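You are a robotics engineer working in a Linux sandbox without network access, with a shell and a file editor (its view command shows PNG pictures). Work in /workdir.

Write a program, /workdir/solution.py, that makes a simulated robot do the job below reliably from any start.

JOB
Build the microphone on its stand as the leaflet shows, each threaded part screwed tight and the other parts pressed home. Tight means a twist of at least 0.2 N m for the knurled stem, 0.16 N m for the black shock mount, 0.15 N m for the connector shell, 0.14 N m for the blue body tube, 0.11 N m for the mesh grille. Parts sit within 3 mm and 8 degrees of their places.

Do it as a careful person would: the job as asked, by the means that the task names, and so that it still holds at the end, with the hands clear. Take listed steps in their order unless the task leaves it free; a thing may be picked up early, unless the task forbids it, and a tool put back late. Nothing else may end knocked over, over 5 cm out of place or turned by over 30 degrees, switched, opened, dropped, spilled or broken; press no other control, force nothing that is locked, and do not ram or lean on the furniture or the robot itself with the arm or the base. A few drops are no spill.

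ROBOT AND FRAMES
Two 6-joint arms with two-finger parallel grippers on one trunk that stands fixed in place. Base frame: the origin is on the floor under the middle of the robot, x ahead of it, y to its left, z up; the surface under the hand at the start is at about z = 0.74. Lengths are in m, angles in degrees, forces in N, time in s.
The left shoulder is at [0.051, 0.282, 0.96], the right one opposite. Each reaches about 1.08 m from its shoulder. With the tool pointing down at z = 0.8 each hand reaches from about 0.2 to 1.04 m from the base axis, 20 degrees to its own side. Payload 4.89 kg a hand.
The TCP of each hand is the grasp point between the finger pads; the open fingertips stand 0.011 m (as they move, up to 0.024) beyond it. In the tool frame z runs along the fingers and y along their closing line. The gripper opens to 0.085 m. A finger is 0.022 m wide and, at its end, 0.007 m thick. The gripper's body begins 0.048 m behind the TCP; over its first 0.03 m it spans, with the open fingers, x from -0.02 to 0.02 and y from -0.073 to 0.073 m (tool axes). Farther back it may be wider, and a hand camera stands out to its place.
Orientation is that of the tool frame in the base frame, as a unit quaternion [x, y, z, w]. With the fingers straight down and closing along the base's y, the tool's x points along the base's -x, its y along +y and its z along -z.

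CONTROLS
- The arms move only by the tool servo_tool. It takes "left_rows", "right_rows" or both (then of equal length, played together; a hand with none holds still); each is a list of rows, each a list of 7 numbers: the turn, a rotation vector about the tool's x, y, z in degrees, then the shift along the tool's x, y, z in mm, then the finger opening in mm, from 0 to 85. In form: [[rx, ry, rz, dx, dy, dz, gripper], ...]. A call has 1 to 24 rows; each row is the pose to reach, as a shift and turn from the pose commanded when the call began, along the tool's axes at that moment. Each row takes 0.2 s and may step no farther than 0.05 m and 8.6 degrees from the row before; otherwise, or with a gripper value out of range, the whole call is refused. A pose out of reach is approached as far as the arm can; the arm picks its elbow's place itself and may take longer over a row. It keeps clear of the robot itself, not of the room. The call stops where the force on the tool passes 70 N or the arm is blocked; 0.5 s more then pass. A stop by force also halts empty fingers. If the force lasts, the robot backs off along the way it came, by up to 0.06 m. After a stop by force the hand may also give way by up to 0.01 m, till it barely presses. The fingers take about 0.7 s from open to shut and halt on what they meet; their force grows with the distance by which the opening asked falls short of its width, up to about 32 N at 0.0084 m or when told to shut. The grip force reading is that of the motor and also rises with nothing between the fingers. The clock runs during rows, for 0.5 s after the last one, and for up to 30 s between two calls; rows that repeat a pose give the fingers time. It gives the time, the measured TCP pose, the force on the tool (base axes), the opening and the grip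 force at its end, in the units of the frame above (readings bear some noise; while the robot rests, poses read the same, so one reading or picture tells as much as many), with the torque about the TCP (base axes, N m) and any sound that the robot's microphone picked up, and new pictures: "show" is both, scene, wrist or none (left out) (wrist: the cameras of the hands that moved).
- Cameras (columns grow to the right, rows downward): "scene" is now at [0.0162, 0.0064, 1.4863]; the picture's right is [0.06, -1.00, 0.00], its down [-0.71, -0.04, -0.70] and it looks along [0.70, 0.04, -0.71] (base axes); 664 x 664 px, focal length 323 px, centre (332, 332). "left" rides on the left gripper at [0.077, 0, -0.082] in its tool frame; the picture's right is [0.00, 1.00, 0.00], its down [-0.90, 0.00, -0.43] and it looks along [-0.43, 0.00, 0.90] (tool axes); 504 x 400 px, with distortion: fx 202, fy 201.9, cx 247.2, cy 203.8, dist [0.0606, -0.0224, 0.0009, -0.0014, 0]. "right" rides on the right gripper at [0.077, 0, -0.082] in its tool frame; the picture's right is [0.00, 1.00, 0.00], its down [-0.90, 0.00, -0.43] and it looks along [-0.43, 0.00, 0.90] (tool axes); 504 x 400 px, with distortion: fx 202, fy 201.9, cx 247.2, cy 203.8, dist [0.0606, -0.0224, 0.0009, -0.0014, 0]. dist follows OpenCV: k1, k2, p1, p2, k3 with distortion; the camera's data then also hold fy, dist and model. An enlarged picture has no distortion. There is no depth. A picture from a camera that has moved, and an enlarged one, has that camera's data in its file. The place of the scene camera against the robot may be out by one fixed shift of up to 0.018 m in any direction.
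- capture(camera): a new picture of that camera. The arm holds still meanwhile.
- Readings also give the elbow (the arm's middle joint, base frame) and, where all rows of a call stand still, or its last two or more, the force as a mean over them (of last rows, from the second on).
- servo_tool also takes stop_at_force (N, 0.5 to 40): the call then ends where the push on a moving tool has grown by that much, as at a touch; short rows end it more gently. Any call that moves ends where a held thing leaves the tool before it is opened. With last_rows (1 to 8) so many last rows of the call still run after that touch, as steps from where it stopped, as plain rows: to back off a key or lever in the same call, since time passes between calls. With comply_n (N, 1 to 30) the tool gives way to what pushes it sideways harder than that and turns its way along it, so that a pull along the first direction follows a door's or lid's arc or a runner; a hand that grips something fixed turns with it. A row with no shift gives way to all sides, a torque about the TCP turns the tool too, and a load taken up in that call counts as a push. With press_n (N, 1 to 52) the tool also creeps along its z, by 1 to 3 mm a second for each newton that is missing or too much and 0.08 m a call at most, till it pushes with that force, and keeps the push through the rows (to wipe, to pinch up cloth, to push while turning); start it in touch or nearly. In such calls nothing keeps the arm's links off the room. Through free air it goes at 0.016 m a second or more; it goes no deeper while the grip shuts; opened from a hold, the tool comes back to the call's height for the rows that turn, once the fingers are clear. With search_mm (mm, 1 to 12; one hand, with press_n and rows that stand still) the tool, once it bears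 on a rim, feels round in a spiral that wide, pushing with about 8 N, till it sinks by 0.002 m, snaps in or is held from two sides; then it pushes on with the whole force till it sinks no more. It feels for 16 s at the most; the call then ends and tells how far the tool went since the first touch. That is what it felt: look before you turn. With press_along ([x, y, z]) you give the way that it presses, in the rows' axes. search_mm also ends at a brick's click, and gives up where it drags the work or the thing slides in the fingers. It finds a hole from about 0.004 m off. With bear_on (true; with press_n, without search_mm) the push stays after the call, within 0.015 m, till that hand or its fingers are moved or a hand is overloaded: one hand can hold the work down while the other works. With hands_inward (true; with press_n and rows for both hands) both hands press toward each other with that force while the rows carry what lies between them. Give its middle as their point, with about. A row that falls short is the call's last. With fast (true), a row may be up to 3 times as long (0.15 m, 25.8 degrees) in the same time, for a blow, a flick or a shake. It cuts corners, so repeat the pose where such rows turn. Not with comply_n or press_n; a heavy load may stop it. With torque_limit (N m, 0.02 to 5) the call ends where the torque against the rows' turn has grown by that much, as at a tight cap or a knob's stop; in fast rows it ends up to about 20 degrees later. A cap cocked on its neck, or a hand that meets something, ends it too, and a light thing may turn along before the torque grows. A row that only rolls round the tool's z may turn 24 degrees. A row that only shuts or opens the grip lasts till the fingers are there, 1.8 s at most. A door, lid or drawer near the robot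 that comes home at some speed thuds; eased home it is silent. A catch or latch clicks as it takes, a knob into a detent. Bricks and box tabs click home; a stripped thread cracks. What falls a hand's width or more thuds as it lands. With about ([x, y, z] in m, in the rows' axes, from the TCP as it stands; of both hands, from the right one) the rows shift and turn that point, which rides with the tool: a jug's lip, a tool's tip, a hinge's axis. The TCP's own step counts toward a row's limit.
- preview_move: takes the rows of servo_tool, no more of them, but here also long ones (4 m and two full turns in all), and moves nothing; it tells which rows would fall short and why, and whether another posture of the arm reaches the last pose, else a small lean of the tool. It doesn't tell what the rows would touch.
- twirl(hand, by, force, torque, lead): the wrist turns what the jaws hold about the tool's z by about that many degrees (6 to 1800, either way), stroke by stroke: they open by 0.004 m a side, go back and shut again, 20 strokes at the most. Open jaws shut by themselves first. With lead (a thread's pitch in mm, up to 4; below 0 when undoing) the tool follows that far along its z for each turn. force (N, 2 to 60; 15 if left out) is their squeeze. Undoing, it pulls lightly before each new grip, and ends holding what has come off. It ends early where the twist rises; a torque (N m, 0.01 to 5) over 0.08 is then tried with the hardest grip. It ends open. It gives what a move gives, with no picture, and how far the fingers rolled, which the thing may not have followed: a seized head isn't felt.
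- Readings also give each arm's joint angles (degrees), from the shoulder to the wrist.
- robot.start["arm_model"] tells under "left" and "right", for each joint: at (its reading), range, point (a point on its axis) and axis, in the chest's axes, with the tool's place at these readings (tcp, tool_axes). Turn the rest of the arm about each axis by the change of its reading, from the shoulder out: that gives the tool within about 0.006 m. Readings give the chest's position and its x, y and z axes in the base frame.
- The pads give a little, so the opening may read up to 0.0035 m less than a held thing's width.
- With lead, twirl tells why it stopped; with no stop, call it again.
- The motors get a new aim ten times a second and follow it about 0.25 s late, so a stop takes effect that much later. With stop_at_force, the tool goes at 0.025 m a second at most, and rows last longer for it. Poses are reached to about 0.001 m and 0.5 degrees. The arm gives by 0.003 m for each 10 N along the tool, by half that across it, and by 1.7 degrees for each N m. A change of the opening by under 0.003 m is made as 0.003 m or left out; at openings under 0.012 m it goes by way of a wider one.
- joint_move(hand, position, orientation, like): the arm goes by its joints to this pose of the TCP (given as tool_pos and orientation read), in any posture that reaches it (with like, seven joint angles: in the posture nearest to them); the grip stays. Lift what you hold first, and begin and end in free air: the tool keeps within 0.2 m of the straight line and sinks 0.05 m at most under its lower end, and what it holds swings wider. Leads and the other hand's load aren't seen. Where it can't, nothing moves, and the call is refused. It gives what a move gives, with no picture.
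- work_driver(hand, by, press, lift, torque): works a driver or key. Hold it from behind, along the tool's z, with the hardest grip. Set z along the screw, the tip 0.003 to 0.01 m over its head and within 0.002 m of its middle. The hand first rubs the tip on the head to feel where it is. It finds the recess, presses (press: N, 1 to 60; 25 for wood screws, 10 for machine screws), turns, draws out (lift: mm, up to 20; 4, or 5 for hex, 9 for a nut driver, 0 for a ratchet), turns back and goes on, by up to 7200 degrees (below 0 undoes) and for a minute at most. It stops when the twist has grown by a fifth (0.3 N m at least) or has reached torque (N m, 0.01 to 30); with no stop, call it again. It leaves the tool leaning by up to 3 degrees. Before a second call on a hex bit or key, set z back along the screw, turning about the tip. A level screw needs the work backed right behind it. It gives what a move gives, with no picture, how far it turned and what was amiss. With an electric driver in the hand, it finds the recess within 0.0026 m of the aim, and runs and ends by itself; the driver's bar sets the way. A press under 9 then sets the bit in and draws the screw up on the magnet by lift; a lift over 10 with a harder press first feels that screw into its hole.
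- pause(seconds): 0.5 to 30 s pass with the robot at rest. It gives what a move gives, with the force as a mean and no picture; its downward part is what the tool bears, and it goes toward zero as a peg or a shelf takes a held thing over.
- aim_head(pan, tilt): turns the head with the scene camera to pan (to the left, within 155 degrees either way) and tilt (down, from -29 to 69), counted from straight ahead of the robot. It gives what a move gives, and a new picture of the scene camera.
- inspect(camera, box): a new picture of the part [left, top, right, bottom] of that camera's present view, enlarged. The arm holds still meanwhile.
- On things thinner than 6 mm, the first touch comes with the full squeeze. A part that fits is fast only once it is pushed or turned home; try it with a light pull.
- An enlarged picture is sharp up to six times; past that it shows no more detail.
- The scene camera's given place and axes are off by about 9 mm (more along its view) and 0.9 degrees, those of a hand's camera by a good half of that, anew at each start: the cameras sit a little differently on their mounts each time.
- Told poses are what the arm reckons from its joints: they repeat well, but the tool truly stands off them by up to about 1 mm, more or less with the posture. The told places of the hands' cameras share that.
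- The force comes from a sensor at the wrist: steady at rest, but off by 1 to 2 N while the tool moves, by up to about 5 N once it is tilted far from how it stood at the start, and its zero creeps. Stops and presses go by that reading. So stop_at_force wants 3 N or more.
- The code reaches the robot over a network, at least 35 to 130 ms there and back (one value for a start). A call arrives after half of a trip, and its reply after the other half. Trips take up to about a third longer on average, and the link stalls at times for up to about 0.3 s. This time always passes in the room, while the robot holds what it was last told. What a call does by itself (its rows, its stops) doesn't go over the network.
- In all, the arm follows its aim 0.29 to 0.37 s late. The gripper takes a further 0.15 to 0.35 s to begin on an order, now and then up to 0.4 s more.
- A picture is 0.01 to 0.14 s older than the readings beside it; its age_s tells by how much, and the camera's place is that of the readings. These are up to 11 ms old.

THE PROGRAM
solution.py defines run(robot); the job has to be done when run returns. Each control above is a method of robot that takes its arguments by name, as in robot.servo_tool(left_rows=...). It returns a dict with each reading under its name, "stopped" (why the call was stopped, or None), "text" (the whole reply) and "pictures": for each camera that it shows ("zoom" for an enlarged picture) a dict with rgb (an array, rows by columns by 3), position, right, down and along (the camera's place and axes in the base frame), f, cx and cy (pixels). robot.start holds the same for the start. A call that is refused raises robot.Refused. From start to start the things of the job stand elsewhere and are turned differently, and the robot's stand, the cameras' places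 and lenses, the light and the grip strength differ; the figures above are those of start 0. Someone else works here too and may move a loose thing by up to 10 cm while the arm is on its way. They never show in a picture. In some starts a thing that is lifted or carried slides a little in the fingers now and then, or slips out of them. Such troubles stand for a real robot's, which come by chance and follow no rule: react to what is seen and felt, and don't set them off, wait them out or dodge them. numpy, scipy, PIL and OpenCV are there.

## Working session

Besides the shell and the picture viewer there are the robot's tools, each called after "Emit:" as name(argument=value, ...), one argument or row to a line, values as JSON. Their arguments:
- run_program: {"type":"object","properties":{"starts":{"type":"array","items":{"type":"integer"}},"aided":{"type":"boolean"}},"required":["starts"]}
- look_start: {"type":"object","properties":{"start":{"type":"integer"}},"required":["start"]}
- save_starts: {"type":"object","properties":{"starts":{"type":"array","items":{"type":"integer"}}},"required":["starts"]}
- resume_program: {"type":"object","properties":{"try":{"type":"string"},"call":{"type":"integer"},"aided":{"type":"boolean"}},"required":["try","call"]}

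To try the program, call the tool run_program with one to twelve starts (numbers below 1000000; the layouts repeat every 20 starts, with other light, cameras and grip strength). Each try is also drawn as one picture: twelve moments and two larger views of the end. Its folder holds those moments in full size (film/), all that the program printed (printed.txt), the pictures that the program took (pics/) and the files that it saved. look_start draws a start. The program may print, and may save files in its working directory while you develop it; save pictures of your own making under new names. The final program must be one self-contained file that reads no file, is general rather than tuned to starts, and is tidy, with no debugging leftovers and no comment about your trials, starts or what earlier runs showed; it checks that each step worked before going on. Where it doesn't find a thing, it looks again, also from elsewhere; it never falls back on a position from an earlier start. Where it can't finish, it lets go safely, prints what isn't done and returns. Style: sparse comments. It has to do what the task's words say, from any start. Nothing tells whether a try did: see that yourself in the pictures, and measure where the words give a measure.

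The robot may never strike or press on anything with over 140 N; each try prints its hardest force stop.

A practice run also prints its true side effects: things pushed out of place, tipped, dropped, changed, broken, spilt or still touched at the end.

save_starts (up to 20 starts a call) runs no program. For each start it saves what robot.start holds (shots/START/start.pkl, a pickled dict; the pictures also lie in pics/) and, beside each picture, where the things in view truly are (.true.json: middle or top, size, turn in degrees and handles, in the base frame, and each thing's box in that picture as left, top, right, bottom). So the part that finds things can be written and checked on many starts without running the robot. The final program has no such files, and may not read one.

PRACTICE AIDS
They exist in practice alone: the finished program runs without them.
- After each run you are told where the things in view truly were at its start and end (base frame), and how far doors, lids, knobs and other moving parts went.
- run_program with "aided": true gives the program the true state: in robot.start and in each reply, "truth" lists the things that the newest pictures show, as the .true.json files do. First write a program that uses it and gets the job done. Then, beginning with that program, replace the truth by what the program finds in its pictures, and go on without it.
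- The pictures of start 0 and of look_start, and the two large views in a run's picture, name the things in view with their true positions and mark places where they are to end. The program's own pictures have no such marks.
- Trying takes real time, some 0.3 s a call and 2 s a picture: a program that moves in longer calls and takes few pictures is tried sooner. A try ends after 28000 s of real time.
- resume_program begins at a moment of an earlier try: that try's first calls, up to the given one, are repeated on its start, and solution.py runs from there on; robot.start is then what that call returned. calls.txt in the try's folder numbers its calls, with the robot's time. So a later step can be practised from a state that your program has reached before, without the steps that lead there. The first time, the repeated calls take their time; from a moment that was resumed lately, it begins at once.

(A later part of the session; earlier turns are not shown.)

```bash
cd /workdir; cat src/f_hand.py; cat dev/wrap.py
```

```text
# ---------------------------------------------------------------- moving a hand

SKIN = 3 * MM


class Hand:
    """One arm: its readings, the pose last commanded, what it holds, and moves that keep clear of the room."""

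    def __init__(self, robot, name, world):
        self.robot, self.name, self.world, self.reply = robot, name, world, robot.start
        self.chain = Chain(robot.start["arm_model"][name], np.array(robot.start["chest position"]))
        self.home = pose(PARKED * self.chain.mirror, DOWN)
        centres, radii = self.chain.balls(self.chain.inverse(self.home)[0])
        self.parked = np.column_stack([np.vstack([centres, apply(self.home, HAND_OUTLINE[:, :3])]),
                                       np.append(radii, HAND_OUTLINE[:, 3])])
        self.eye = Eye()
        self.aim, self.opening = self.pose, min(self.width, WIDEST)
        self.held = self.hold = self.imprint = self.down = self.other = None
        self.shunned = np.zeros((0, 4, 4))

    def read(self, key):
        return np.array(self.reply[f"{self.name}_{key}"])

    @property
    def pose(self):
        return pose(self.read("tool_pos"), Rotation.from_quat(self.read("orientation")).as_matrix())

    @property
    def width(self):
        return float(self.read("width"))

    @property
    def load(self):
        if self.held is None:
            return np.zeros((0, 4))
        return np.column_stack([apply(self.hold, self.held.balls[:, :3]), self.held.balls[:, 3]])

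    def clearance(self, T, opening=None, ignore=(), margin=12 * MM):
        """For each pose the least distance to anything; below zero where it can't be taken."""
        opening = self.opening if opening is None else opening
        q, slack = self.chain.inverse(T)
        room = np.minimum(slack * 0.01, self.world.height(apply(T, finger_corners(opening)), 0.7 * MM).min(axis=-1))
        solids, arm = self.world.solids(ignore), self.other.parked
        for balls, share in ((hand_balls(opening), 0.25), (None, 1), (np.vstack([finger_balls(opening), self.load]), 0)):
            ok = np.flatnonzero(room > -0.02)
            if len(ok):
                centres, radii = self.chain.balls(q[ok]) if balls is None else (apply(T[ok], balls[:, :3]), balls[:, 3])
                room[ok] = np.minimum(room[ok], self._room(centres, radii + share * margin, solids, arm))
        return room

    def _room(self, centres, radii, solids, arm):
        room = self.world.height(centres, radii).min(axis=-1)
        low, high = centres.min(axis=1) - radii.max(), centres.max(axis=1) + radii.max()

        def near(point, reach):
            return np.flatnonzero(norm(np.maximum(0, np.maximum(low - point, point - high))) < reach + 0.02)

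        for solid in solids:
            if len(k := near(pos(solid.T), norm(solid.half))):
                room[k] = np.minimum(room[k], (solid.distance(centres[k]) - radii - SKIN).min(axis=-1))
        for ball in arm:
            if len(k := near(ball[:3], ball[3] + 0.01)):
                room[k] = np.minimum(room[k], (norm(centres[k] - ball[:3]) - radii - ball[3] - 0.01).min(axis=-1))
        return np.minimum(room, 0.02)

    def effort(self, T):
        """How far the joints have to turn to reach each pose, in half turns."""
        return np.abs(self.chain.inverse(T)[0] - self.chain.inverse(self.aim)[0]).max(axis=-1) / 180

    def distrust(self, T):
        """How often something has gone wrong near each pose."""
        distance, angle = gap(T[:, None], self.shunned)
        return np.sum(np.exp(-(distance / 0.04) ** 2 - (angle / 25) ** 2), axis=-1)

    def fail(self, why):
        self.shunned = np.concatenate([self.shunned, self.aim[None]])
        self.aim = self.pose
        raise Trouble(why)

    def _arc(self, A, B):
        qa, qb = self.chain.inverse(A)[0], self.chain.inverse(B)[0]
        n = int(max(np.abs(qb - qa).max() / 2.5, gap(A, B)[0] / 0.01)) + 1
        path = self.chain.forward(qa + (qb - qa) * np.arange(1, n + 1)[:, None] / n)
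        path[-1] = B
        return path

    @staticmethod
    def _line(A, B):
        distance, angle = gap(A, B)
        return between(A, B, int(max(distance / 0.01, angle / 2.5)) + 1)

    def _roll(self, A, B):
        """The straight way with the last joint turning the way round that keeps it off its limits."""
        arc = self._arc(A, B)
        return pose(pos(between(A, B, len(arc))), rot(arc))

    def _routes(self, A, B, detours):
        yield [self._roll(A, B)]
        top = max(pos(A)[2], pos(B)[2])
        for rise in (0.0, 0.03, 0.06, 0.1, 0.15, 0.22, 0.3):
            for back_a, back_b in ((0, 0), (0.06, 0), (0, 0.06), (0.06, 0.06), (0.12, 0.12)):
                a, b = A @ pose([0, 0, -back_a]), B @ pose([0, 0, -back_b])
                a2, b2 = (shifted(T, EZ * max(0, top + rise - pos(T)[2])) for T in (a, b))
                yield [self._line(A, a), self._line(a, a2), self._roll(a2, b2), self._line(b2, b), self._line(b, B)]
        rng = np.random.default_rng(0)
        for _ in range(detours):
            a, b = (shifted(T, rng.normal(0, 0.05, 3) + EZ * rng.uniform(0.02, 0.25)) for T in (A, B))
            via = pose((pos(a) + pos(b)) / 2 + rng.normal(0, 0.08, 3) + EZ * 0.1, turn(EZ, rng.uniform(-90, 90)) @ DOWN)
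            yield [self._line(A, a), self._arc(a, via), self._arc(via, b), self._line(b, B)]

    def route(self, B, narrow=True):
        """The legs of a free way to B, or None. Near its ends a way needs no more room than they have."""
        ends = np.stack([self.aim, B])
        rooms = self.clearance(ends)
        for margin, detours in ((0.014, 20), (0.002, 200))[:(rooms[1] > -0.012) * (1 + narrow)]:
            for legs in self._routes(*ends, detours):
                path = np.concatenate(legs)
                wanted = np.full(len(path), margin)
                for T, room in zip(ends, rooms):
                    distance, angle = gap(path, T)
                    wanted = np.minimum(wanted, room - 2 * MM + 7 * margin * (distance + angle * MM))
                jumps = np.abs(np.diff(self.chain.inverse(np.concatenate([ends[:1], path]))[0], axis=0))
                if jumps.max() < 25 and all(np.all(self.clearance(path[k]) >= wanted[k])
                                            for k in (slice(None, None, 5), slice(None))):
                    return legs
        return None

    def park(self):
        if gap(self.aim, self.home)[0] > 0.01:
            self._go(self.home)

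    def travel(self, T, opening=None):
        """Goes to a pose by a free way. Only one hand at a time leaves its parking place."""
        self.other.park()
        self.opening = self.opening if opening is None else opening
        self._go(T)

    def _go(self, T):
        legs = self.route(T)
        if legs is None:
            raise Trouble(f"the {self.name} hand has no free way")
        path = []
        for leg in legs:
            paces = np.cumsum(np.where(self.clearance(leg) < 0.012, 0.6, 0.33 if self.held else 0.25)[::-1])[::-1]
            path += list(leg[np.diff(np.ceil(paces), append=0) != 0])
        self.follow(path)

    def line(self, T, step=0.02):
        self.follow(between(self.aim, T, int(gap(self.aim, T)[0] / step) + 1))

    def follow(self, path):
        """Plays poses in free air, cut into steps that the controller accepts."""
        steps, last = [], self.aim
        for T in path:
            distance, angle = gap(last, T)
            if distance > 1e-5 or angle > 0.01:
                steps += list(between(last, T, int(max(distance / 0.045, angle / 8.2)) + 1))
            last = T
        for i in range(0, len(steps), 20):
            if self.servo(steps[i:i + 20]):
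                self.fail(f"the {self.name} hand was stopped: {self.reply['stopped']}")
            distance, angle = gap(self.pose, self.aim)
            if distance > 0.01 or angle > 5:
                self.fail(f"the {self.name} hand fell short")

    def servo(self, poses, **options):
        """One call of the controller; tells whether it was stopped."""
        local = inv(self.aim) @ np.array(poses)
        rows = np.column_stack([rotvec(rot(local)), pos(local) / MM, np.full(len(local), self.opening / MM)])
        try:
            self.reply = self.robot.servo_tool(**{f"{self.name}_rows": rows.tolist()}, **options)
        except self.robot.Refused as refusal:
            self.fail(f"a move of the {self.name} hand was refused: {refusal}")
        stopped = self.reply["stopped"]
        self.aim = self.pose if stopped or "press_n" in options else poses[-1]
        if self.held and stopped and "left the tool" in stopped:
            name, self.held.hint, self.held = self.held.name, pos(self.aim), None
            self.fail(f"the {name} slipped out of the fingers")
        return bool(stopped)

    def twirl(self, degrees, lead):
        """Turns what is between the fingers until it resists; returns the angle turned and whether it resisted."""
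        self.reply = self.robot.twirl(hand=self.name, by=degrees, force=10, torque=0.08, lead=lead)
        self.aim, self.opening, stopped = self.pose, min(self.width, WIDEST), self.reply["stopped"]
        if stopped and "twist" not in stopped:
            self.fail(f"the {self.name} hand could not turn the part: {stopped}")
        return abs(self.reply["fingers rolled"]), bool(stopped)

    def rest(self, seconds=0.5):
        self.reply = self.robot.pause(seconds=seconds)

    def settle(self, T):
        """Goes straight to a pose in free air, and takes out the drift between command and reading."""
        self.line(T, 0.01)
        self.rest()
        error = pos(self.pose) - pos(T)
        self.aim = pose(pos(T) + error * (0.5 if norm(error) < MM else 1), rot(self.pose))
        self.servo([T])

    def touch(self, way, step, force=4.0):
        """Shifts by a vector until the tool meets something, and tells whether it did."""
        start, count = self.aim, int(norm(way) / step) + 1
        path = between(start, shifted(start, way), count)
        for i in range(0, count, 24):
            if self.servo(path[i:i + 24], stop_at_force=force):
                if "commanded pose now lies on the row" in self.reply["stopped"]:
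                    self.aim = shifted(start, unit(way) * ((pos(self.pose) - pos(start)) @ unit(way)))
                return True
        return False

    def feel(self, T, step, force=5.0):
        """Goes straight to a pose, and tells whether something in the way stopped it twice at one place."""
        last = None
        for _ in range(4):
            if not self.touch(pos(T) - pos(self.aim), step, force):
                return False
            if last is not None and norm(pos(self.pose) - last) < 1.5 * MM:
                break
            last, step = pos(self.pose), min(step, MM)
        return True

    def press(self, force, rows=7):
        """Pushes straight down and eases off again; tells whether something was heard to snap in."""
        snapped = False
        for push, count in ((force, rows), (2, 6)):
            self.servo([self.aim] * count, press_n=push, press_along=(-EZ @ rot(self.aim)).tolist())
            snapped |= self.heard("snap")
        return snapped

    def heard(self, sound):
        return any(line.startswith("heard") and sound in line for line in self.reply["text"].splitlines())

    def grip(self, opening):
        self.opening = float(np.clip(opening, 0, WIDEST))
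        self.servo([self.aim])

    def picture(self, point, radius):
        """An enlarged view of a ball round a point."""
        self.rest()
        tool, lens = self.pose, self.robot.start["pictures"][self.name]
        x, y, z = apply(inv(tool @ CAMERA @ self.eye.fix), point[None])[0]
        r2 = (x * x + y * y) / z ** 2
        middle = np.array([x, y]) / z * (1 + lens["dist"][0] * r2 + lens["dist"][1] * r2 ** 2) * lens["f"]
        size = np.array(lens["rgb"].shape[1::-1])
        half = np.clip(lens["f"] * radius / z * (1 + r2 / 2) / size[1], 1 / 12, 1 / 2) * size
        middle = np.clip(middle + [lens["cx"], lens["cy"]], half, size - half)
        reply = self.robot.inspect(camera=self.name, box=np.r_[middle - half, middle + half].astype(int).tolist())
        return View(reply["pictures"]["zoom"], self.eye, [(piece, tool) for piece in finger_pieces(self.width)])
"""Development wrapper: logs what the job does, against the truth where aided."""
import sys,os,time,pickle,functools,traceback; sys.path.insert(0,'/workdir/dev')
import full
from full import *
from mock import named
from vt import draw
np.set_printoptions(precision=2,suppress=True,linewidth=220)
S=type('S',(),dict(n=0,truth={},t=0,depth=0,job=None,pic=0,verbose=False,stop=None,troubles=0,limit=4,holds=[]))
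LOG=open('log.txt','w')
def say(*a): print('%4d %5.0f'%(S.n,S.t),*a,flush=True,file=LOG)
class Spy:
    def __init__(s,robot): s._r=robot; s.start=robot.start; s.Refused=robot.Refused
    def __getattr__(s,k):
        def f(**kw):
            if S.troubles>S.limit or S.n>2600: say('GUARD'); raise SystemExit
            r=getattr(s._r,k)(**kw); S.n+=1; S.t=r.get('t',S.t)
            if k=='inspect': S.pic=r['pictures']['zoom']
            if 'truth' in r and r.get('pictures'): S.truth.update(named(r['truth']))
            extra=[l[:90] for l in r['text'].split('\n') if l.startswith(('heard','fingers rolled','sound'))]
            h=kw.get('hand') or ('left' if 'left_rows' in kw else 'right')
            if k=='twirl' and not r['stopped']: S.tw=getattr(S,'tw',[])+[r['fingers rolled']]
            elif k=='twirl': say(' . twirl',sum(getattr(S,'tw',[])),'+',r['fingers rolled'],r['stopped'][:18],'z%.1f'%((r[h+'_tool_pos'][2]-BOARD)/MM),'j6',r[h+'_joint angles'][6],'w%.1f'%(r[h+'_width']/MM)); S.tw=[]
            elif r.get('stopped') and not ('stop_at_force' in kw or 'torque_limit' in kw): say(' . STOP',r['stopped'][:150],r[h+'_force'])
            elif extra or kw.get('press_n',0)>2 or 'torque_limit' in kw:
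                say(' .',k[:5],{a:b for a,b in kw.items() if a in('press_n','torque_limit')} or '',extra or '',(r['stopped'] or '')[:18],'z%.1f'%((r[h+'_tool_pos'][2]-BOARD)/MM),'F',r[h+'_force'],'tz',r[h+'_wrist_torque'][2],'j6',r[h+'_joint angles'][6],'w%.1f'%(r[h+'_width']/MM))
            return r
        return f
def err(th,T=None):
    T=th.T if T is None else T
    t=S.truth.get(th.name)
    if T is None: return 'lost'
    if not t: return ''
    c=pos(T) if th.name=='foot' else th.centre(T); d=(c-t['centre'])/MM
    if th.name=='foot': return 'err %s yaw %.1f'%(d[:2],wrap(heading(axis_of(T,0))-t['yaw']))
    return 'err %s tilt %.0f/%.0f'%(d,angle_between(axis_of(T),EZ),t['tilt'])+(' yaw %.1f'%wrap(heading(axis_of(T,0))-t['yaw'],180) if th.name in('transformer','circuit board','capsule','pop screen') else '')
def hook(cls,name,before=None,after=None):
    f=getattr(cls,name)
    @functools.wraps(f)
    def g(*a,**k):
        if before: before(*a,**k)
        try: r=f(*a,**k)
        except Trouble as e:
            if not hasattr(e,'told'): say('!! in',name,e,[f.name for f in traceback.extract_tb(e.__traceback__)[1:] if f.name!='g'])
            e.told=1; S.troubles+=name=='build_in' or name=='secure'; raise
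        except Exception as e:
            if not hasattr(e,'told'): say('!! BUG',traceback.format_exc()); S.troubles+=1
            e.told=1; raise
        if after: after(r,*a,**k)
        return r
    setattr(cls,name,g)
last={}
def _fit(r,views,thing,*a,**k):
    last['fit']=(r,views,thing,thing.T)
    if len(views)==1 and a[1:2]==(MM,) and a[0][0]>1: say('  ',thing.name,shot('blade'))
hook(full,'fit',after=_fit)
def shot(tag):
    r,views,th,T=last['fit']; keep=th.T; th.T=T
    cv2.imwrite('o%04d_%s.jpg'%(S.n,tag.replace(' ','')),np.hstack([draw(v,[th]) for v in views])[...,::-1]); th.T=keep
    return 'm%s'%r
def _rating(r,*a,**k): last['rating']=last.get('rating',[])[-3:]+[r]
hook(World,'rating',after=_rating)
hook(World,'calibrate',after=lambda r,w,h:say('calibrated',h.name,pos(h.eye.fix)/MM,rotvec(rot(h.eye.fix)),shot('cal'),err(w.stack),'mat',h.eye.mat))
hook(World,'find_rest',after=lambda r,w,t:[say('  ',th.name,err(th)) for th in w.things.values() if th.T is None or th.name in S.truth and th.name!='foot' and norm((th.centre()-S.truth[th.name]['centre'])[:2])>.004] and 0 or say('surveyed; missing',[t.name for t in w.missing()]))
def _find(r,w,views,th,tilts,places):
    if r and (r[0][0]<.9 or len(views)==1): say('  find',th.name,len(views),'%.2f'%r[0][0],err(th,r[0].T),'at',r[0].centre[:2])
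hook(World,'find',after=_find)
hook(World,'sight',after=lambda r,w,h,th:say('sight',h.name,th.name,shot('sight'+th.name),np.array(last['rating'][-2:]),err(th)))
hook(World,'sight_stack',after=lambda r,w,h,*a:say('stack',h.name,shot('stack'),err(w.stack)))
hook(World,'sight_foot',after=lambda r,w,h,*a:say('foot',h.name,err(w.stack)))
hook(Job,'sight_upright',after=lambda r,j,h,th:say('upright',th.name,shot('up'+th.name),err(th),'over seat',np.array(j.over_seat(j.todo[0],th.T))/MM))
def _save(j,joint):
    say('=====',joint.name,'cpu %.0f'%time.process_time()); w=j.world; hs=w.hands; keep=(w.robot,[h.reply for h in hs])
    w.robot=None
    for h in hs: h.robot=None; h.reply={k:v for k,v in h.reply.items() if k!='pictures'}
    pickle.dump(j,open('job_%s_%d.pkl'%(joint.name.replace(' ',''),S.n),'wb'))
    w.robot=keep[0]
    for h in hs: h.robot=keep[0]
    if S.stop==joint.name: raise SystemExit
hook(Job,'insist',before=_save)
hook(Job,'build_in'); hook(Job,'secure'); hook(Job,'let_go'); hook(World,'survey'); hook(World,'begin')
hook(Job,'carry_out',before=lambda j,m:m.thing.seen_by is m.hand and say('shift',m.thing.name,m.hand.name,'cost %.1f'%m.cost,'lean %.0f->%.0f'%(angle_between(axis_of(m.thing.T@m.grasp.T),-EZ),angle_between(axis_of(m.goal@m.grasp.T),-EZ)),'tilt %.0f'%angle_between(axis_of(m.goal),EZ),'w%.0f'%(m.grasp.width/MM),'to',pos(m.goal)[:2]))
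def dump(h,kind,**k):
    p={a:b for a,b in S.pic.items() if a!='rgb'}; p['png']=cv2.imencode('.jpg',S.pic['rgb'],[1,97])[1]
    S.holds.append(dict(k,kind=kind,n=S.n,pic=p,tool=h.pose,hold=h.hold,width=h.width,fix=h.eye.fix,mat=h.eye.mat,name=h.held.name,truth=S.truth.get(h.held.name)))
    pickle.dump(S.holds,open('holds.pkl','wb'))
hook(Job,'take',after=lambda r,j,h,p,g:(say('took',p.name,'w%.1f'%(h.width/MM),'f',h.read('finger_force'),'marks',len(h.imprint[0]),err(p,h.pose@h.hold)),dump(h,'take')))
hook(View,'likeness',after=lambda r,*a:last.update(like=last['like']+[r]))
def _held(r,j,h,**k):
    b=last['hold']; p=h.held; L=np.array(last['like']); dump(h,'check',before=b)
    d=(p.centre(h.hold)-p.centre(b))/MM
    if len(L): say('  SLID' if r or norm(d)>.1 else '  hold','%.2f/%.2f'%(L[len(L)//2,10 if k else 2],L.max()),*([d,r] if r or norm(d)>.1 else []),err(p,h.pose@h.hold))
hook(Job,'check_hold',before=lambda j,h,**k:last.update(hold=h.hold,like=[]),after=_held)
def _tight(r,j,h,joint,*a):
    if S.truth and S.verbose: h.robot.capture(camera=h.name); say('   yaws',[(k,S.truth[k]['yaw']) for k in ('foot','stem','mount','shell','tube','grille') if k in S.truth and (k==joint.name or k not in j.world.things or k=='foot')])
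hook(Job,'stroke',after=_tight)
hook(Job,'check_stack',after=lambda r,j,h:say('  hover',shot('hover'),(pos(last['fit'][3])-pos(j.world.stack.T))/MM))
hook(Job,'note_rim',before=lambda j,h,*a:last.update(hold=h.hold),after=lambda r,j,h,*a:say('  rim',(pos(h.hold)-pos(last['hold']))/MM,err(h.held,h.pose@h.hold)))
hook(Job,'see_blade',after=lambda r,j,h,*a:say('  blade',(pos(h.hold)-pos(last['hold']))/MM,err(h.held,h.pose@h.hold)))
def _touch(r,h,way,step,force=4):
    if force==3.5 and h.held: j=S.job; say('  hop',(pos(h.pose@h.hold)-pos(j.seat(j.todo[0],j.todo[0].rim)))/MM,'S' if r else '',h.read('force'))
hook(Hand,'touch',after=_touch)
hook(Hand,'fail',before=lambda h,why:'short' in why and say(h.reply['text'][:900],'\naim',pos(h.aim)/MM,h.chain.inverse(h.aim)))
def run(robot,resume=None,stop=None,verbose=False,limit=4):
    spy=Spy(robot); S.stop,S.verbose,S.limit=stop,verbose,limit
    if resume:
        import glob; f=glob.glob('/workdir/runs/%s*/job_%s_*.pkl'%resume)[0]; S.n=int(f[:-4].split('_')[-1])
        st=pickle.load(open('/workdir/shots/0/start.pkl','rb')); spy.start={**st,**robot.start,'pictures':st['pictures']}
        j=pickle.load(open(f,'rb')); j.world.robot=spy; j.todo=[J for J in JOINTS if J.name in [t[0] for t in j.todo]]
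        for h in j.world.hands: h.robot=spy
        if robot.start['t']>j.world.hands[0].reply['t']+5 and robot.start['t']>j.world.hands[1].reply['t']+5:
            for h in j.world.hands: h.reply=spy.start; h.aim=h.pose; h.opening=min(h.width,WIDEST)
        S.job=j; World.begin=lambda s:0; Job.__init__=lambda s,r:(s.__dict__.update(j.__dict__),setattr(S,'job',s))[0]
    else: hook(Job,'do',before=lambda j:setattr(S,'job',j))
    try: full.run(spy)
    except SystemExit: pass
    except Exception: traceback.print_exc(file=sys.stdout)
    say('end cpu %.0f'%time.process_time()); print('left:',[j.name for j in S.job.todo],S.n,'calls')
```

```bash
cd /workdir; cat src/g_world.py
```

```text
# ---------------------------------------------------------------- the bench and what lies on it

TRUNK = [Solid(pose([-0.05, 0, 0.4]), [0.26, 0.6, 0.4]), Solid(pose([-0.02, 0, 1.2]), [0.04, 0.4]),
         Solid(pose([-0.02, 0, 1.5]), [0.08, 0.06])]
SURROUNDINGS = [Solid(pose([0, 0.57, 0.5]), [2, 0.1, 1]), Solid(pose([1.17, 0, 0.5]), [0.1, 2, 1]),
                Solid(pose([-1.03, 0.1, 0]), [0.4, 0.4, 0.12])]
FLAT = [3, 3, FIXED, FIXED, FIXED, 5]
STEP = 4 * MM
POSSIBLE, LIKELY, SURE, PLAIN = 0.1, 0.3, 0.7, 1.1
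PATIENCE = 400

Find = namedtuple("Find", "rating thing T centre")


class World:
    """Keeps the pose of every thing, and finds it out with the cameras."""

    def __init__(self, robot):
        self.robot, self.scene = robot, Eye()
        self.things = {name: Thing(name) for name in STANCES}
        self.bench, self.stack = Thing("bench"), self.things["foot"]
        left, right = self.hands = [Hand(robot, name, self) for name in ("left", "right")]
        left.other, right.other = right, left

    def known(self, ignore=()):
        return [thing for thing in self.things.values() if thing.T is not None and thing not in ignore]

    def missing(self):
        return [thing for thing in self.things.values()
                if thing.T is None and all(hand.held is not thing for hand in self.hands)]

    def placed(self, *ignore):
        return self.bench.placed()[1:] + [piece for thing in self.known(ignore) for piece in thing.placed()]

    def solids(self, ignore=()):
        return (TRUNK + [solid.at(self.bench.T) for solid in SURROUNDINGS + self.bench.solids[1:]]
                + [solid.at(thing.T) for thing in self.known(ignore) for solid in thing.solids])

    def distance(self, points, ignore=()):
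        return np.min([solid.distance(points) for solid in self.solids(ignore)], axis=0)

    def height(self, points, radii=0.0):
        """How far balls stay above the board or the table."""
        local = np.abs((points - pos(self.bench.T)) @ rot(self.bench.T))
        beyond = np.maximum(local[..., 0] - BOARD_HALF[0], local[..., 1] - BOARD_HALF[1])
        return points[..., 2] - radii - np.where(beyond < radii + 4 * MM, BOARD, TABLE)

    def below(self, points):
        return points - np.multiply.outer(self.height(points), EZ)

    def runway(self, thing):
        """How far a part could roll or creep before it tips over the board's edge."""
        if thing is self.stack or self.on_stack(thing):
            return np.inf
        inside = BOARD_HALF - np.abs(apply(inv(self.bench.T), thing.centre()[None])[0, :2])
        if not thing.round or abs(thing.tilt - 90) > 20:
            return inside[1] + 0.02
        return np.min(inside / np.maximum(np.abs(unit(np.cross(axis_of(thing.T), EZ) @ rot(self.bench.T))[:2]), 0.5))

    def hands_for(self, point, first=None):
        return sorted(self.hands, key=lambda hand: (hand is not first, -point[1] * hand.chain.mirror[1]))

    def begin(self):
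        for hand in self.hands:
            hand.follow([shifted(hand.aim, EZ * 0.06), hand.home])
        self.find_bench()
        tiles = self.tiles()
        self.find_in_holder(tiles)
        self.accept(self.find(tiles, self.stack, STANCES["foot"], self.places()), LIKELY)
        if self.stack.T is None:
            raise Trouble("the foot is not on the bench")
        wide = [self.calibrate(hand) for hand in self.hands]
        for span in (0.04, 0.02, 0.008, 0.004):
            fit(wide, self.bench, [20, 20, FIXED, FIXED, FIXED, 1.5], span, self.placed()[len(self.bench.pieces) - 1:])
        both = Thing("bench")
        both.T = self.bench.T
        both.add("foot", inv(self.bench.T) @ self.stack.T)
        for span, play in ((0.05, 12), (0.025, 8), (0.008, 5), (0.003, 3)):
            fit(tiles, both, [FIXED] * 6, span, eye_play=[play] * 3 + [play / 10] * 3)
        self.things[POP].T = None
        self.find_rest(tiles)

    def find_bench(self):
        starts = pose([0, 0, BOARD], turn(EZ, np.arange(-114, -65, 2.0)))
        for pan in (None, 0, 20, -20):
            reply = self.robot.capture(camera="scene") if pan is None else self.robot.aim_head(pan=pan, tilt=50)
            view = View(reply["pictures"]["scene"], self.scene)
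            if search([view], self.bench, starts, grid(0.35, 0.35, 0.008) + [0.7, 0, 0], 0.008, grain=40) > 0.25:
                for span in (0.015, 0.006):
                    fit([view], self.bench, [15, 15, FIXED, FIXED, FIXED, 2], span, eye_play=[0.1, 0.1, 8, 1, 1, 1])
                return self.learn_mat(view)
        raise Trouble("the work board is not in sight")

    def learn_mat(self, view):
        points = apply(self.bench.T, grid(*(BOARD_HALF - 0.04), 0.01))
        u, v = view.project(points[view.sees(points, self.placed())]).astype(int).T
        view.eye.mat = np.median(view.rgb[v, u], axis=0)

    def calibrate(self, hand):
        """Learns from views of the foot how a hand's camera truly sits; returns a wide view of the bench."""
        foot, others = self.stack, self.placed(self.stack)
        views = self.look(hand, foot.centre(), 0.135, 4, 0.11, foot) + self.look(hand, foot.centre(), 0.12, 2, 0.22, foot)
        hand.eye.fix, start, places = np.eye(4), foot.T, []
        for view in views[:4]:
            search([view], foot, start[None], grid(0.06, 0.06, STEP), STEP, others, grain=20)
            places.append(pos(foot.T))
        foot.T = pose(np.mean(places, axis=0), rot(start))
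        for span in (0.016, 0.008, 0.003, 0.002, 0.001):
            if span == 0.002:
                self.find_socket(views)
            match = fit(views, foot, [8, 8, FIXED, FIXED, FIXED, 2], span, others, eye_play=[4, 4, 5, 0.6, 0.6, 0.6])
        if np.median(match) < 0.3:
            raise Trouble(f"the {hand.name} camera doesn't make out the foot")
        wide = hand.picture(foot.centre(), 1.0)
        self.learn_mat(wide)
        return wide

    def find_socket(self, views):
        poses = self.stack.T @ pose(R=turn(EZ, np.arange(0, 360, 2.0)))
        choose(views, self.stack, poses, PIECES["foot"][2:], self.placed(self.stack))

    def places(self):
        return self.below(apply(self.bench.T, grid(0.48, 0.285, STEP)))

    def tiles(self):
        """Enlarged views from the head that together cover the bench."""
        for hand in self.hands:
            hand.park()
        whole, tiles = View(self.robot.capture(camera="scene")["pictures"]["scene"], self.scene), []
        for x in (-0.32, 0, 0.32):
            for y in (-0.17, 0.11):
                uv = whole.project(apply(self.bench.T, Box("mat", (420, 350, 60), (x / MM, y / MM, 30)).hull()))
                middle, half = (uv.min(axis=0) + uv.max(axis=0)) / 2, max(np.ptp(uv, axis=0).max() / 2, 55)
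                box = np.clip(np.r_[middle - half, middle + half], 0, np.tile(whole.size, 2)).astype(int)
                tiles.append(View(self.robot.inspect(camera="scene", box=box.tolist())["pictures"]["zoom"], self.scene))
        return tiles

    def survey(self):
        """Finds anew every thing that isn't held; what the head can't see is taken to be where it was."""
        tiles = self.tiles()
        for thing in self.things.values():
            thing.seen_by = None
        for thing in [thing for thing in self.known() if not self.still_there(tiles, thing)]:
            thing.T, thing.hint = None, thing.centre()
        self.find_rest(tiles)

    def still_there(self, tiles, thing):
        view, others, T = facing_view(tiles, thing.centre()), self.placed(thing), thing.T
        if self.on_stack(thing) or view.sees(view.surface(thing, T)[0], others).mean() < 0.4:
            return True
        search([view], thing, T[None], grid(0.006, 0.006, 2 * MM), 2 * MM, others)
        there = self.rating([view], thing, fit([view], thing, FLAT, 2 * MM, others)) > LIKELY
        thing.T = T
        return there

    def on_stack(self, thing):
        stack = self.stack
        return thing is not stack and stack.T is not None and stack.distance(pos(inv(stack.T) @ thing.T)) < 0.012 < (
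            self.height(pos(thing.T)))

    def find_rest(self, tiles):
        """Finds what is missing; the hands look where the head is unsure, then where it can't see, then all over.

        The longer they look in vain, the weaker a find may be."""
        places = self.places()
        local = apply(inv(self.bench.T), places)
        likely = np.where((np.abs(local[:, 0]) < BOARD_HALF[0]) & (local[:, 1] < 0.08), 1.0, 0.05)
        unvisited, end, finds = np.ones(len(places), bool), time.process_time() + PATIENCE, []
        for count in range(30):
            if count < 10 and (count == 0 or all(thing.hint is None for thing in self.missing())):
                self.note_hints(self.find_all(tiles, places[unvisited]))
            if not self.missing() or time.process_time() > end:
                break
            if hinted := next((thing for thing in self.missing() if thing.hint is not None), None):
                point, hinted.hint = self.below(hinted.hint), None
            else:
                seen = np.any([self.shown(tile, places) for tile in tiles], axis=0)
                weights = likely * unvisited * np.where(seen, 0.03, 1) * (self.distance(places + EZ * 0.01) > 0.01)
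                weights = weights.reshape(-1, len(np.unique(local[:, 0].round(4))))
                point = places[ndimage.gaussian_filter(weights, 0.03 / STEP).argmax()]
            unvisited &= norm(places - point) > 0.03
            try:
                views = self.look(self.hands_for(point)[0], point + EZ * 0.015, 0.13, 1, 0.15)
            except Trouble:
                continue
            new = self.find_all(views, places)
            self.note_hints([find for find in new if find.rating > 0.45 and norm(find.centre - point) > 0.06
                             and all(norm(find.centre - old.centre) > 0.03 for old in finds)])
            finds += new
            self.accept(finds, SURE - 0.04 * count)
            unvisited &= ~self.shown(views[0], places, 0.035)
        self.accept(finds, LIKELY)

    def shown(self, view, places, margin=0.015):
        others = self.placed()
        return np.all([view.sees(places + EZ * 0.015 + way * margin, others) for way in (EX, -EX, EY, -EY)], axis=0)

    def find_all(self, views, places):
        """Looks for each missing thing, first as it most likely rests; returns the finds, sure or not."""
        if self.things[POP] in self.missing():
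            self.find_in_holder(views)
        finds = []
        for kinds in (slice(0, 1), slice(1, None)):
            for thing in self.missing():
                finds += self.find(views, thing, STANCES[thing.name][kinds], places)
            self.accept(finds, SURE)
        return finds

    def accept(self, finds, least):
        for find in sorted(finds, key=lambda find: -find.rating):
            if find.rating >= least and find.thing.T is None and self.has_room(find.thing, find.centre):
                find.thing.T, find.thing.hint = find.T, None

    def note_hints(self, finds):
        for find in sorted(finds, key=lambda find: find.rating):
            if find.thing.T is None and self.has_room(find.thing, find.centre):
                find.thing.hint = find.centre

    def has_room(self, thing, centres):
        return self.distance(centres) > 0.35 * np.ptp(thing.hull, axis=0).min()

    def holder(self):
        return self.bench.T @ pose([*HOLDER * MM, 2 * MM])

    def find_in_holder(self, views):
        pop = self.things[POP]
        pop.T = self.holder()
        view, others = facing_view(views, pop.centre()), self.placed(pop)
        search([view], pop, pop.T[None], grid(0.016, 0.016, 2 * MM), 2 * MM, others)
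        if self.rating([view], pop, fit([view], pop, FLAT, 4 * MM, others)) < LIKELY:
            pop.T = None

    def find(self, views, thing, tilts, places):
        """Searches the places for a thing, each in the view that shows it best; returns the best find, if any."""
        if not tilts:
            return []
        others, starts = self.placed(), thing.stances(tilts, 12)
        lift = thing.centre(starts).mean(axis=0)
        places = places[self.has_room(thing, places + lift)]
        owners = np.abs([view.project(places + lift) / view.size - 0.5 for view in views]).max(axis=-1).argmin(axis=0)
        scores = np.full(len(places), -2.0)
        for k, view in enumerate(views):
            own = np.flatnonzero(owners == k)
            own = own[np.isinf(first_hit(view.blockers + others, pos(view.T), places[own] + lift - pos(view.T))[0])]
            scores[own] = rate(view, thing, starts, places[own], STEP, loose=True).max(axis=0)
        best, found = LIKELY, None
        for _ in range(8):
            j = scores.argmax()
            if scores[j] < -0.6 or best > PLAIN:
                break
            scores[norm(places - places[j]) < 0.012] = -2
            rating = self.locate([views[owners[j]]], thing, tilts, places[j], max(0.006, thing.reach / 10))
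            rating -= 0.15 * sum(norm(thing.centre() - place) < 0.015 for place in thing.refuted)
            if rating > best:
                best, found = rating, thing.T
        thing.T, finds = None, [] if found is None else [Find(best, thing, found, thing.centre(found))]
        self.accept(finds, PLAIN)
        return finds

    def locate(self, views, thing, tilts, place, half):
        """Fits a resting thing near a place; returns how well it fits."""
        others = self.placed(thing)
        search(views, thing, thing.stances(tilts, 6), place + grid(half, half, 2 * MM), 2 * MM, others)
        fit(views, thing, FLAT, 3 * MM, others)
        if thing.name in ENDS and abs(thing.tilt - 90) < 20:
            middle, marks = ENDS[thing.name]
            choose(views, thing, [thing.T, thing.T @ pose([0, 0, 2 * middle * MM], turn(EY, 180))], marks, others)
        return self.rating(views, thing, fit(views, thing, FLAT, 1.5 * MM, others))

    def rating(self, views, thing, match):
        """Under 0.3 by chance, and about 1 or more where a loose thing is plainly at its pose."""
        others, centre = self.placed(thing), thing.centre()
        if thing.name == POP and thing.tilt < 20:
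            return 2.5 * np.mean(match) - 0.65
        evidence = [view.evidence(thing, thing.T, max(2, round(MM / view.pixel(centre))), STILL,
                                  view.blockers + others, 16, loose=True) for view in views]
        return np.mean(evidence) + np.mean(match) + FAINT.get(thing.name, 0)

    def look(self, hand, point, radius, count=2, distance=0.07, thing=None):
        """Views of a point from different sides, with the tool as upright and near as may be."""
        leans = [(0, EX)] + [(lean, turn(EZ, bearing)[0]) for lean in (20, 40) for bearing in range(0, 360, 45)]
        R = np.concatenate([turn(axis, lean) @ turn(EZ, np.arange(0, 360, 30.0)) @ DOWN for lean, axis in leans])
        aims = [(x, 0, distance + more) for x in (0, 0.06) for more in (0, 0.035, 0.08, 0.14)]
        poses = np.concatenate([pose(point - R @ aim, R) for aim in aims])
        costs = np.repeat([10 * x + 12 * (z - distance) for x, _, z in aims], len(R))
        costs = costs + angle_between(axis_of(poses), -EZ) / 15
        eyes, others = pos(poses @ CAMERA), self.placed(thing)
        for offset in 0.3 * min(radius, 0.05) * np.array([EX, -EX, EY, -EY]):
            costs += first_hit(others, point + offset, eyes - point - offset)[0] < 1
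        if thing is not None:
            costs += 4 * (first_hit(thing.placed(), point, eyes - point)[0] < 1) * (thing.distance(
                apply(inv(thing.T), point[None]))[0] > 0)
        views, hand.opening = [], WIDEST
        for _ in range(count):
            total = costs + 0.3 * hand.effort(poses) + 3 * hand.distrust(poses)
            for view in views:
                total += 3 * np.exp(-(angle_between(eyes - point, pos(view.T) - point) / 32) ** 2)
            T = next((T for T in free_poses(hand, poses[np.argsort(total)], 0.012) if hand.route(T)), None)
            if T is None:
                raise Trouble(f"the {hand.name} hand has no place to look from")
            hand.travel(T)
            views.append(hand.picture(point, radius))
        return views

    def sight(self, hand, thing):
        """Measures a loose part from close by."""
        before, centre, tilt = thing.T, thing.centre(), thing.tilt
        views = self.look(hand, centre, thing.reach + 0.02, 2, max(thing.reach, 0.05) + centre[2] - BOARD, thing)
        stances, finds = STANCES[thing.name], [(POSSIBLE, None)]
        for tilts in ([stance for stance in stances if abs(abs(stance) - tilt) < 25] or stances, stances):
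            rating = self.locate(views, thing, tilts, self.below(centre), 0.018)
            finds.append((rating, thing.T))
            for span in (6 * MM, 3 * MM, 1.5 * MM):
                match = fit(views, thing, [3, 3, 3, 6, 6, 3], span, self.placed(thing))
            if gap(finds[-1][1], thing.T)[1] > 3:
                finds.append((self.rating(views, thing, match) - 0.1, thing.T))
            if rating > SURE:
                break
        thing.T, thing.seen_by = max(finds, key=lambda find: find[0])[1], hand
        if thing.T is None:
            thing.T = before
            thing.lose()

    def sight_foot(self, hand):
        """Measures where the foot stands and how it is turned."""
        foot = pos(self.stack.T) + EZ * 0.02
        views = self.look(hand, foot, 0.11, 2, 0.09 + 0.5 * self.stack.hull[:, 2].max())
        self.sight_stack(hand, views, 0.014)
        self.find_socket(views)
        fit(views, self.stack, FLAT, 2 * MM, self.placed(self.stack))

    def sight_stack(self, hand, views, half=0.008):
        stack, others = self.stack, self.placed(self.stack)
        search(views, stack, stack.T[None], grid(half, half, 2 * MM), 2 * MM, others, grain=30)
        for span in (3 * MM, 1.5 * MM):
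            match = fit(views, stack, [3, 3, FIXED, FIXED, FIXED, 1], span, others)
        if np.mean(match) < 0.25:
            stack.lose()
        stack.seen_by = hand


def facing_view(views, point):
    return min(views, key=lambda view: np.abs(view.project(point) / view.size - 0.5).max())


def free_poses(hand, poses, room):
    for i in range(0, len(poses), 100):
        yield from poses[i:i + 100][hand.clearance(poses[i:i + 100]) > room]
```

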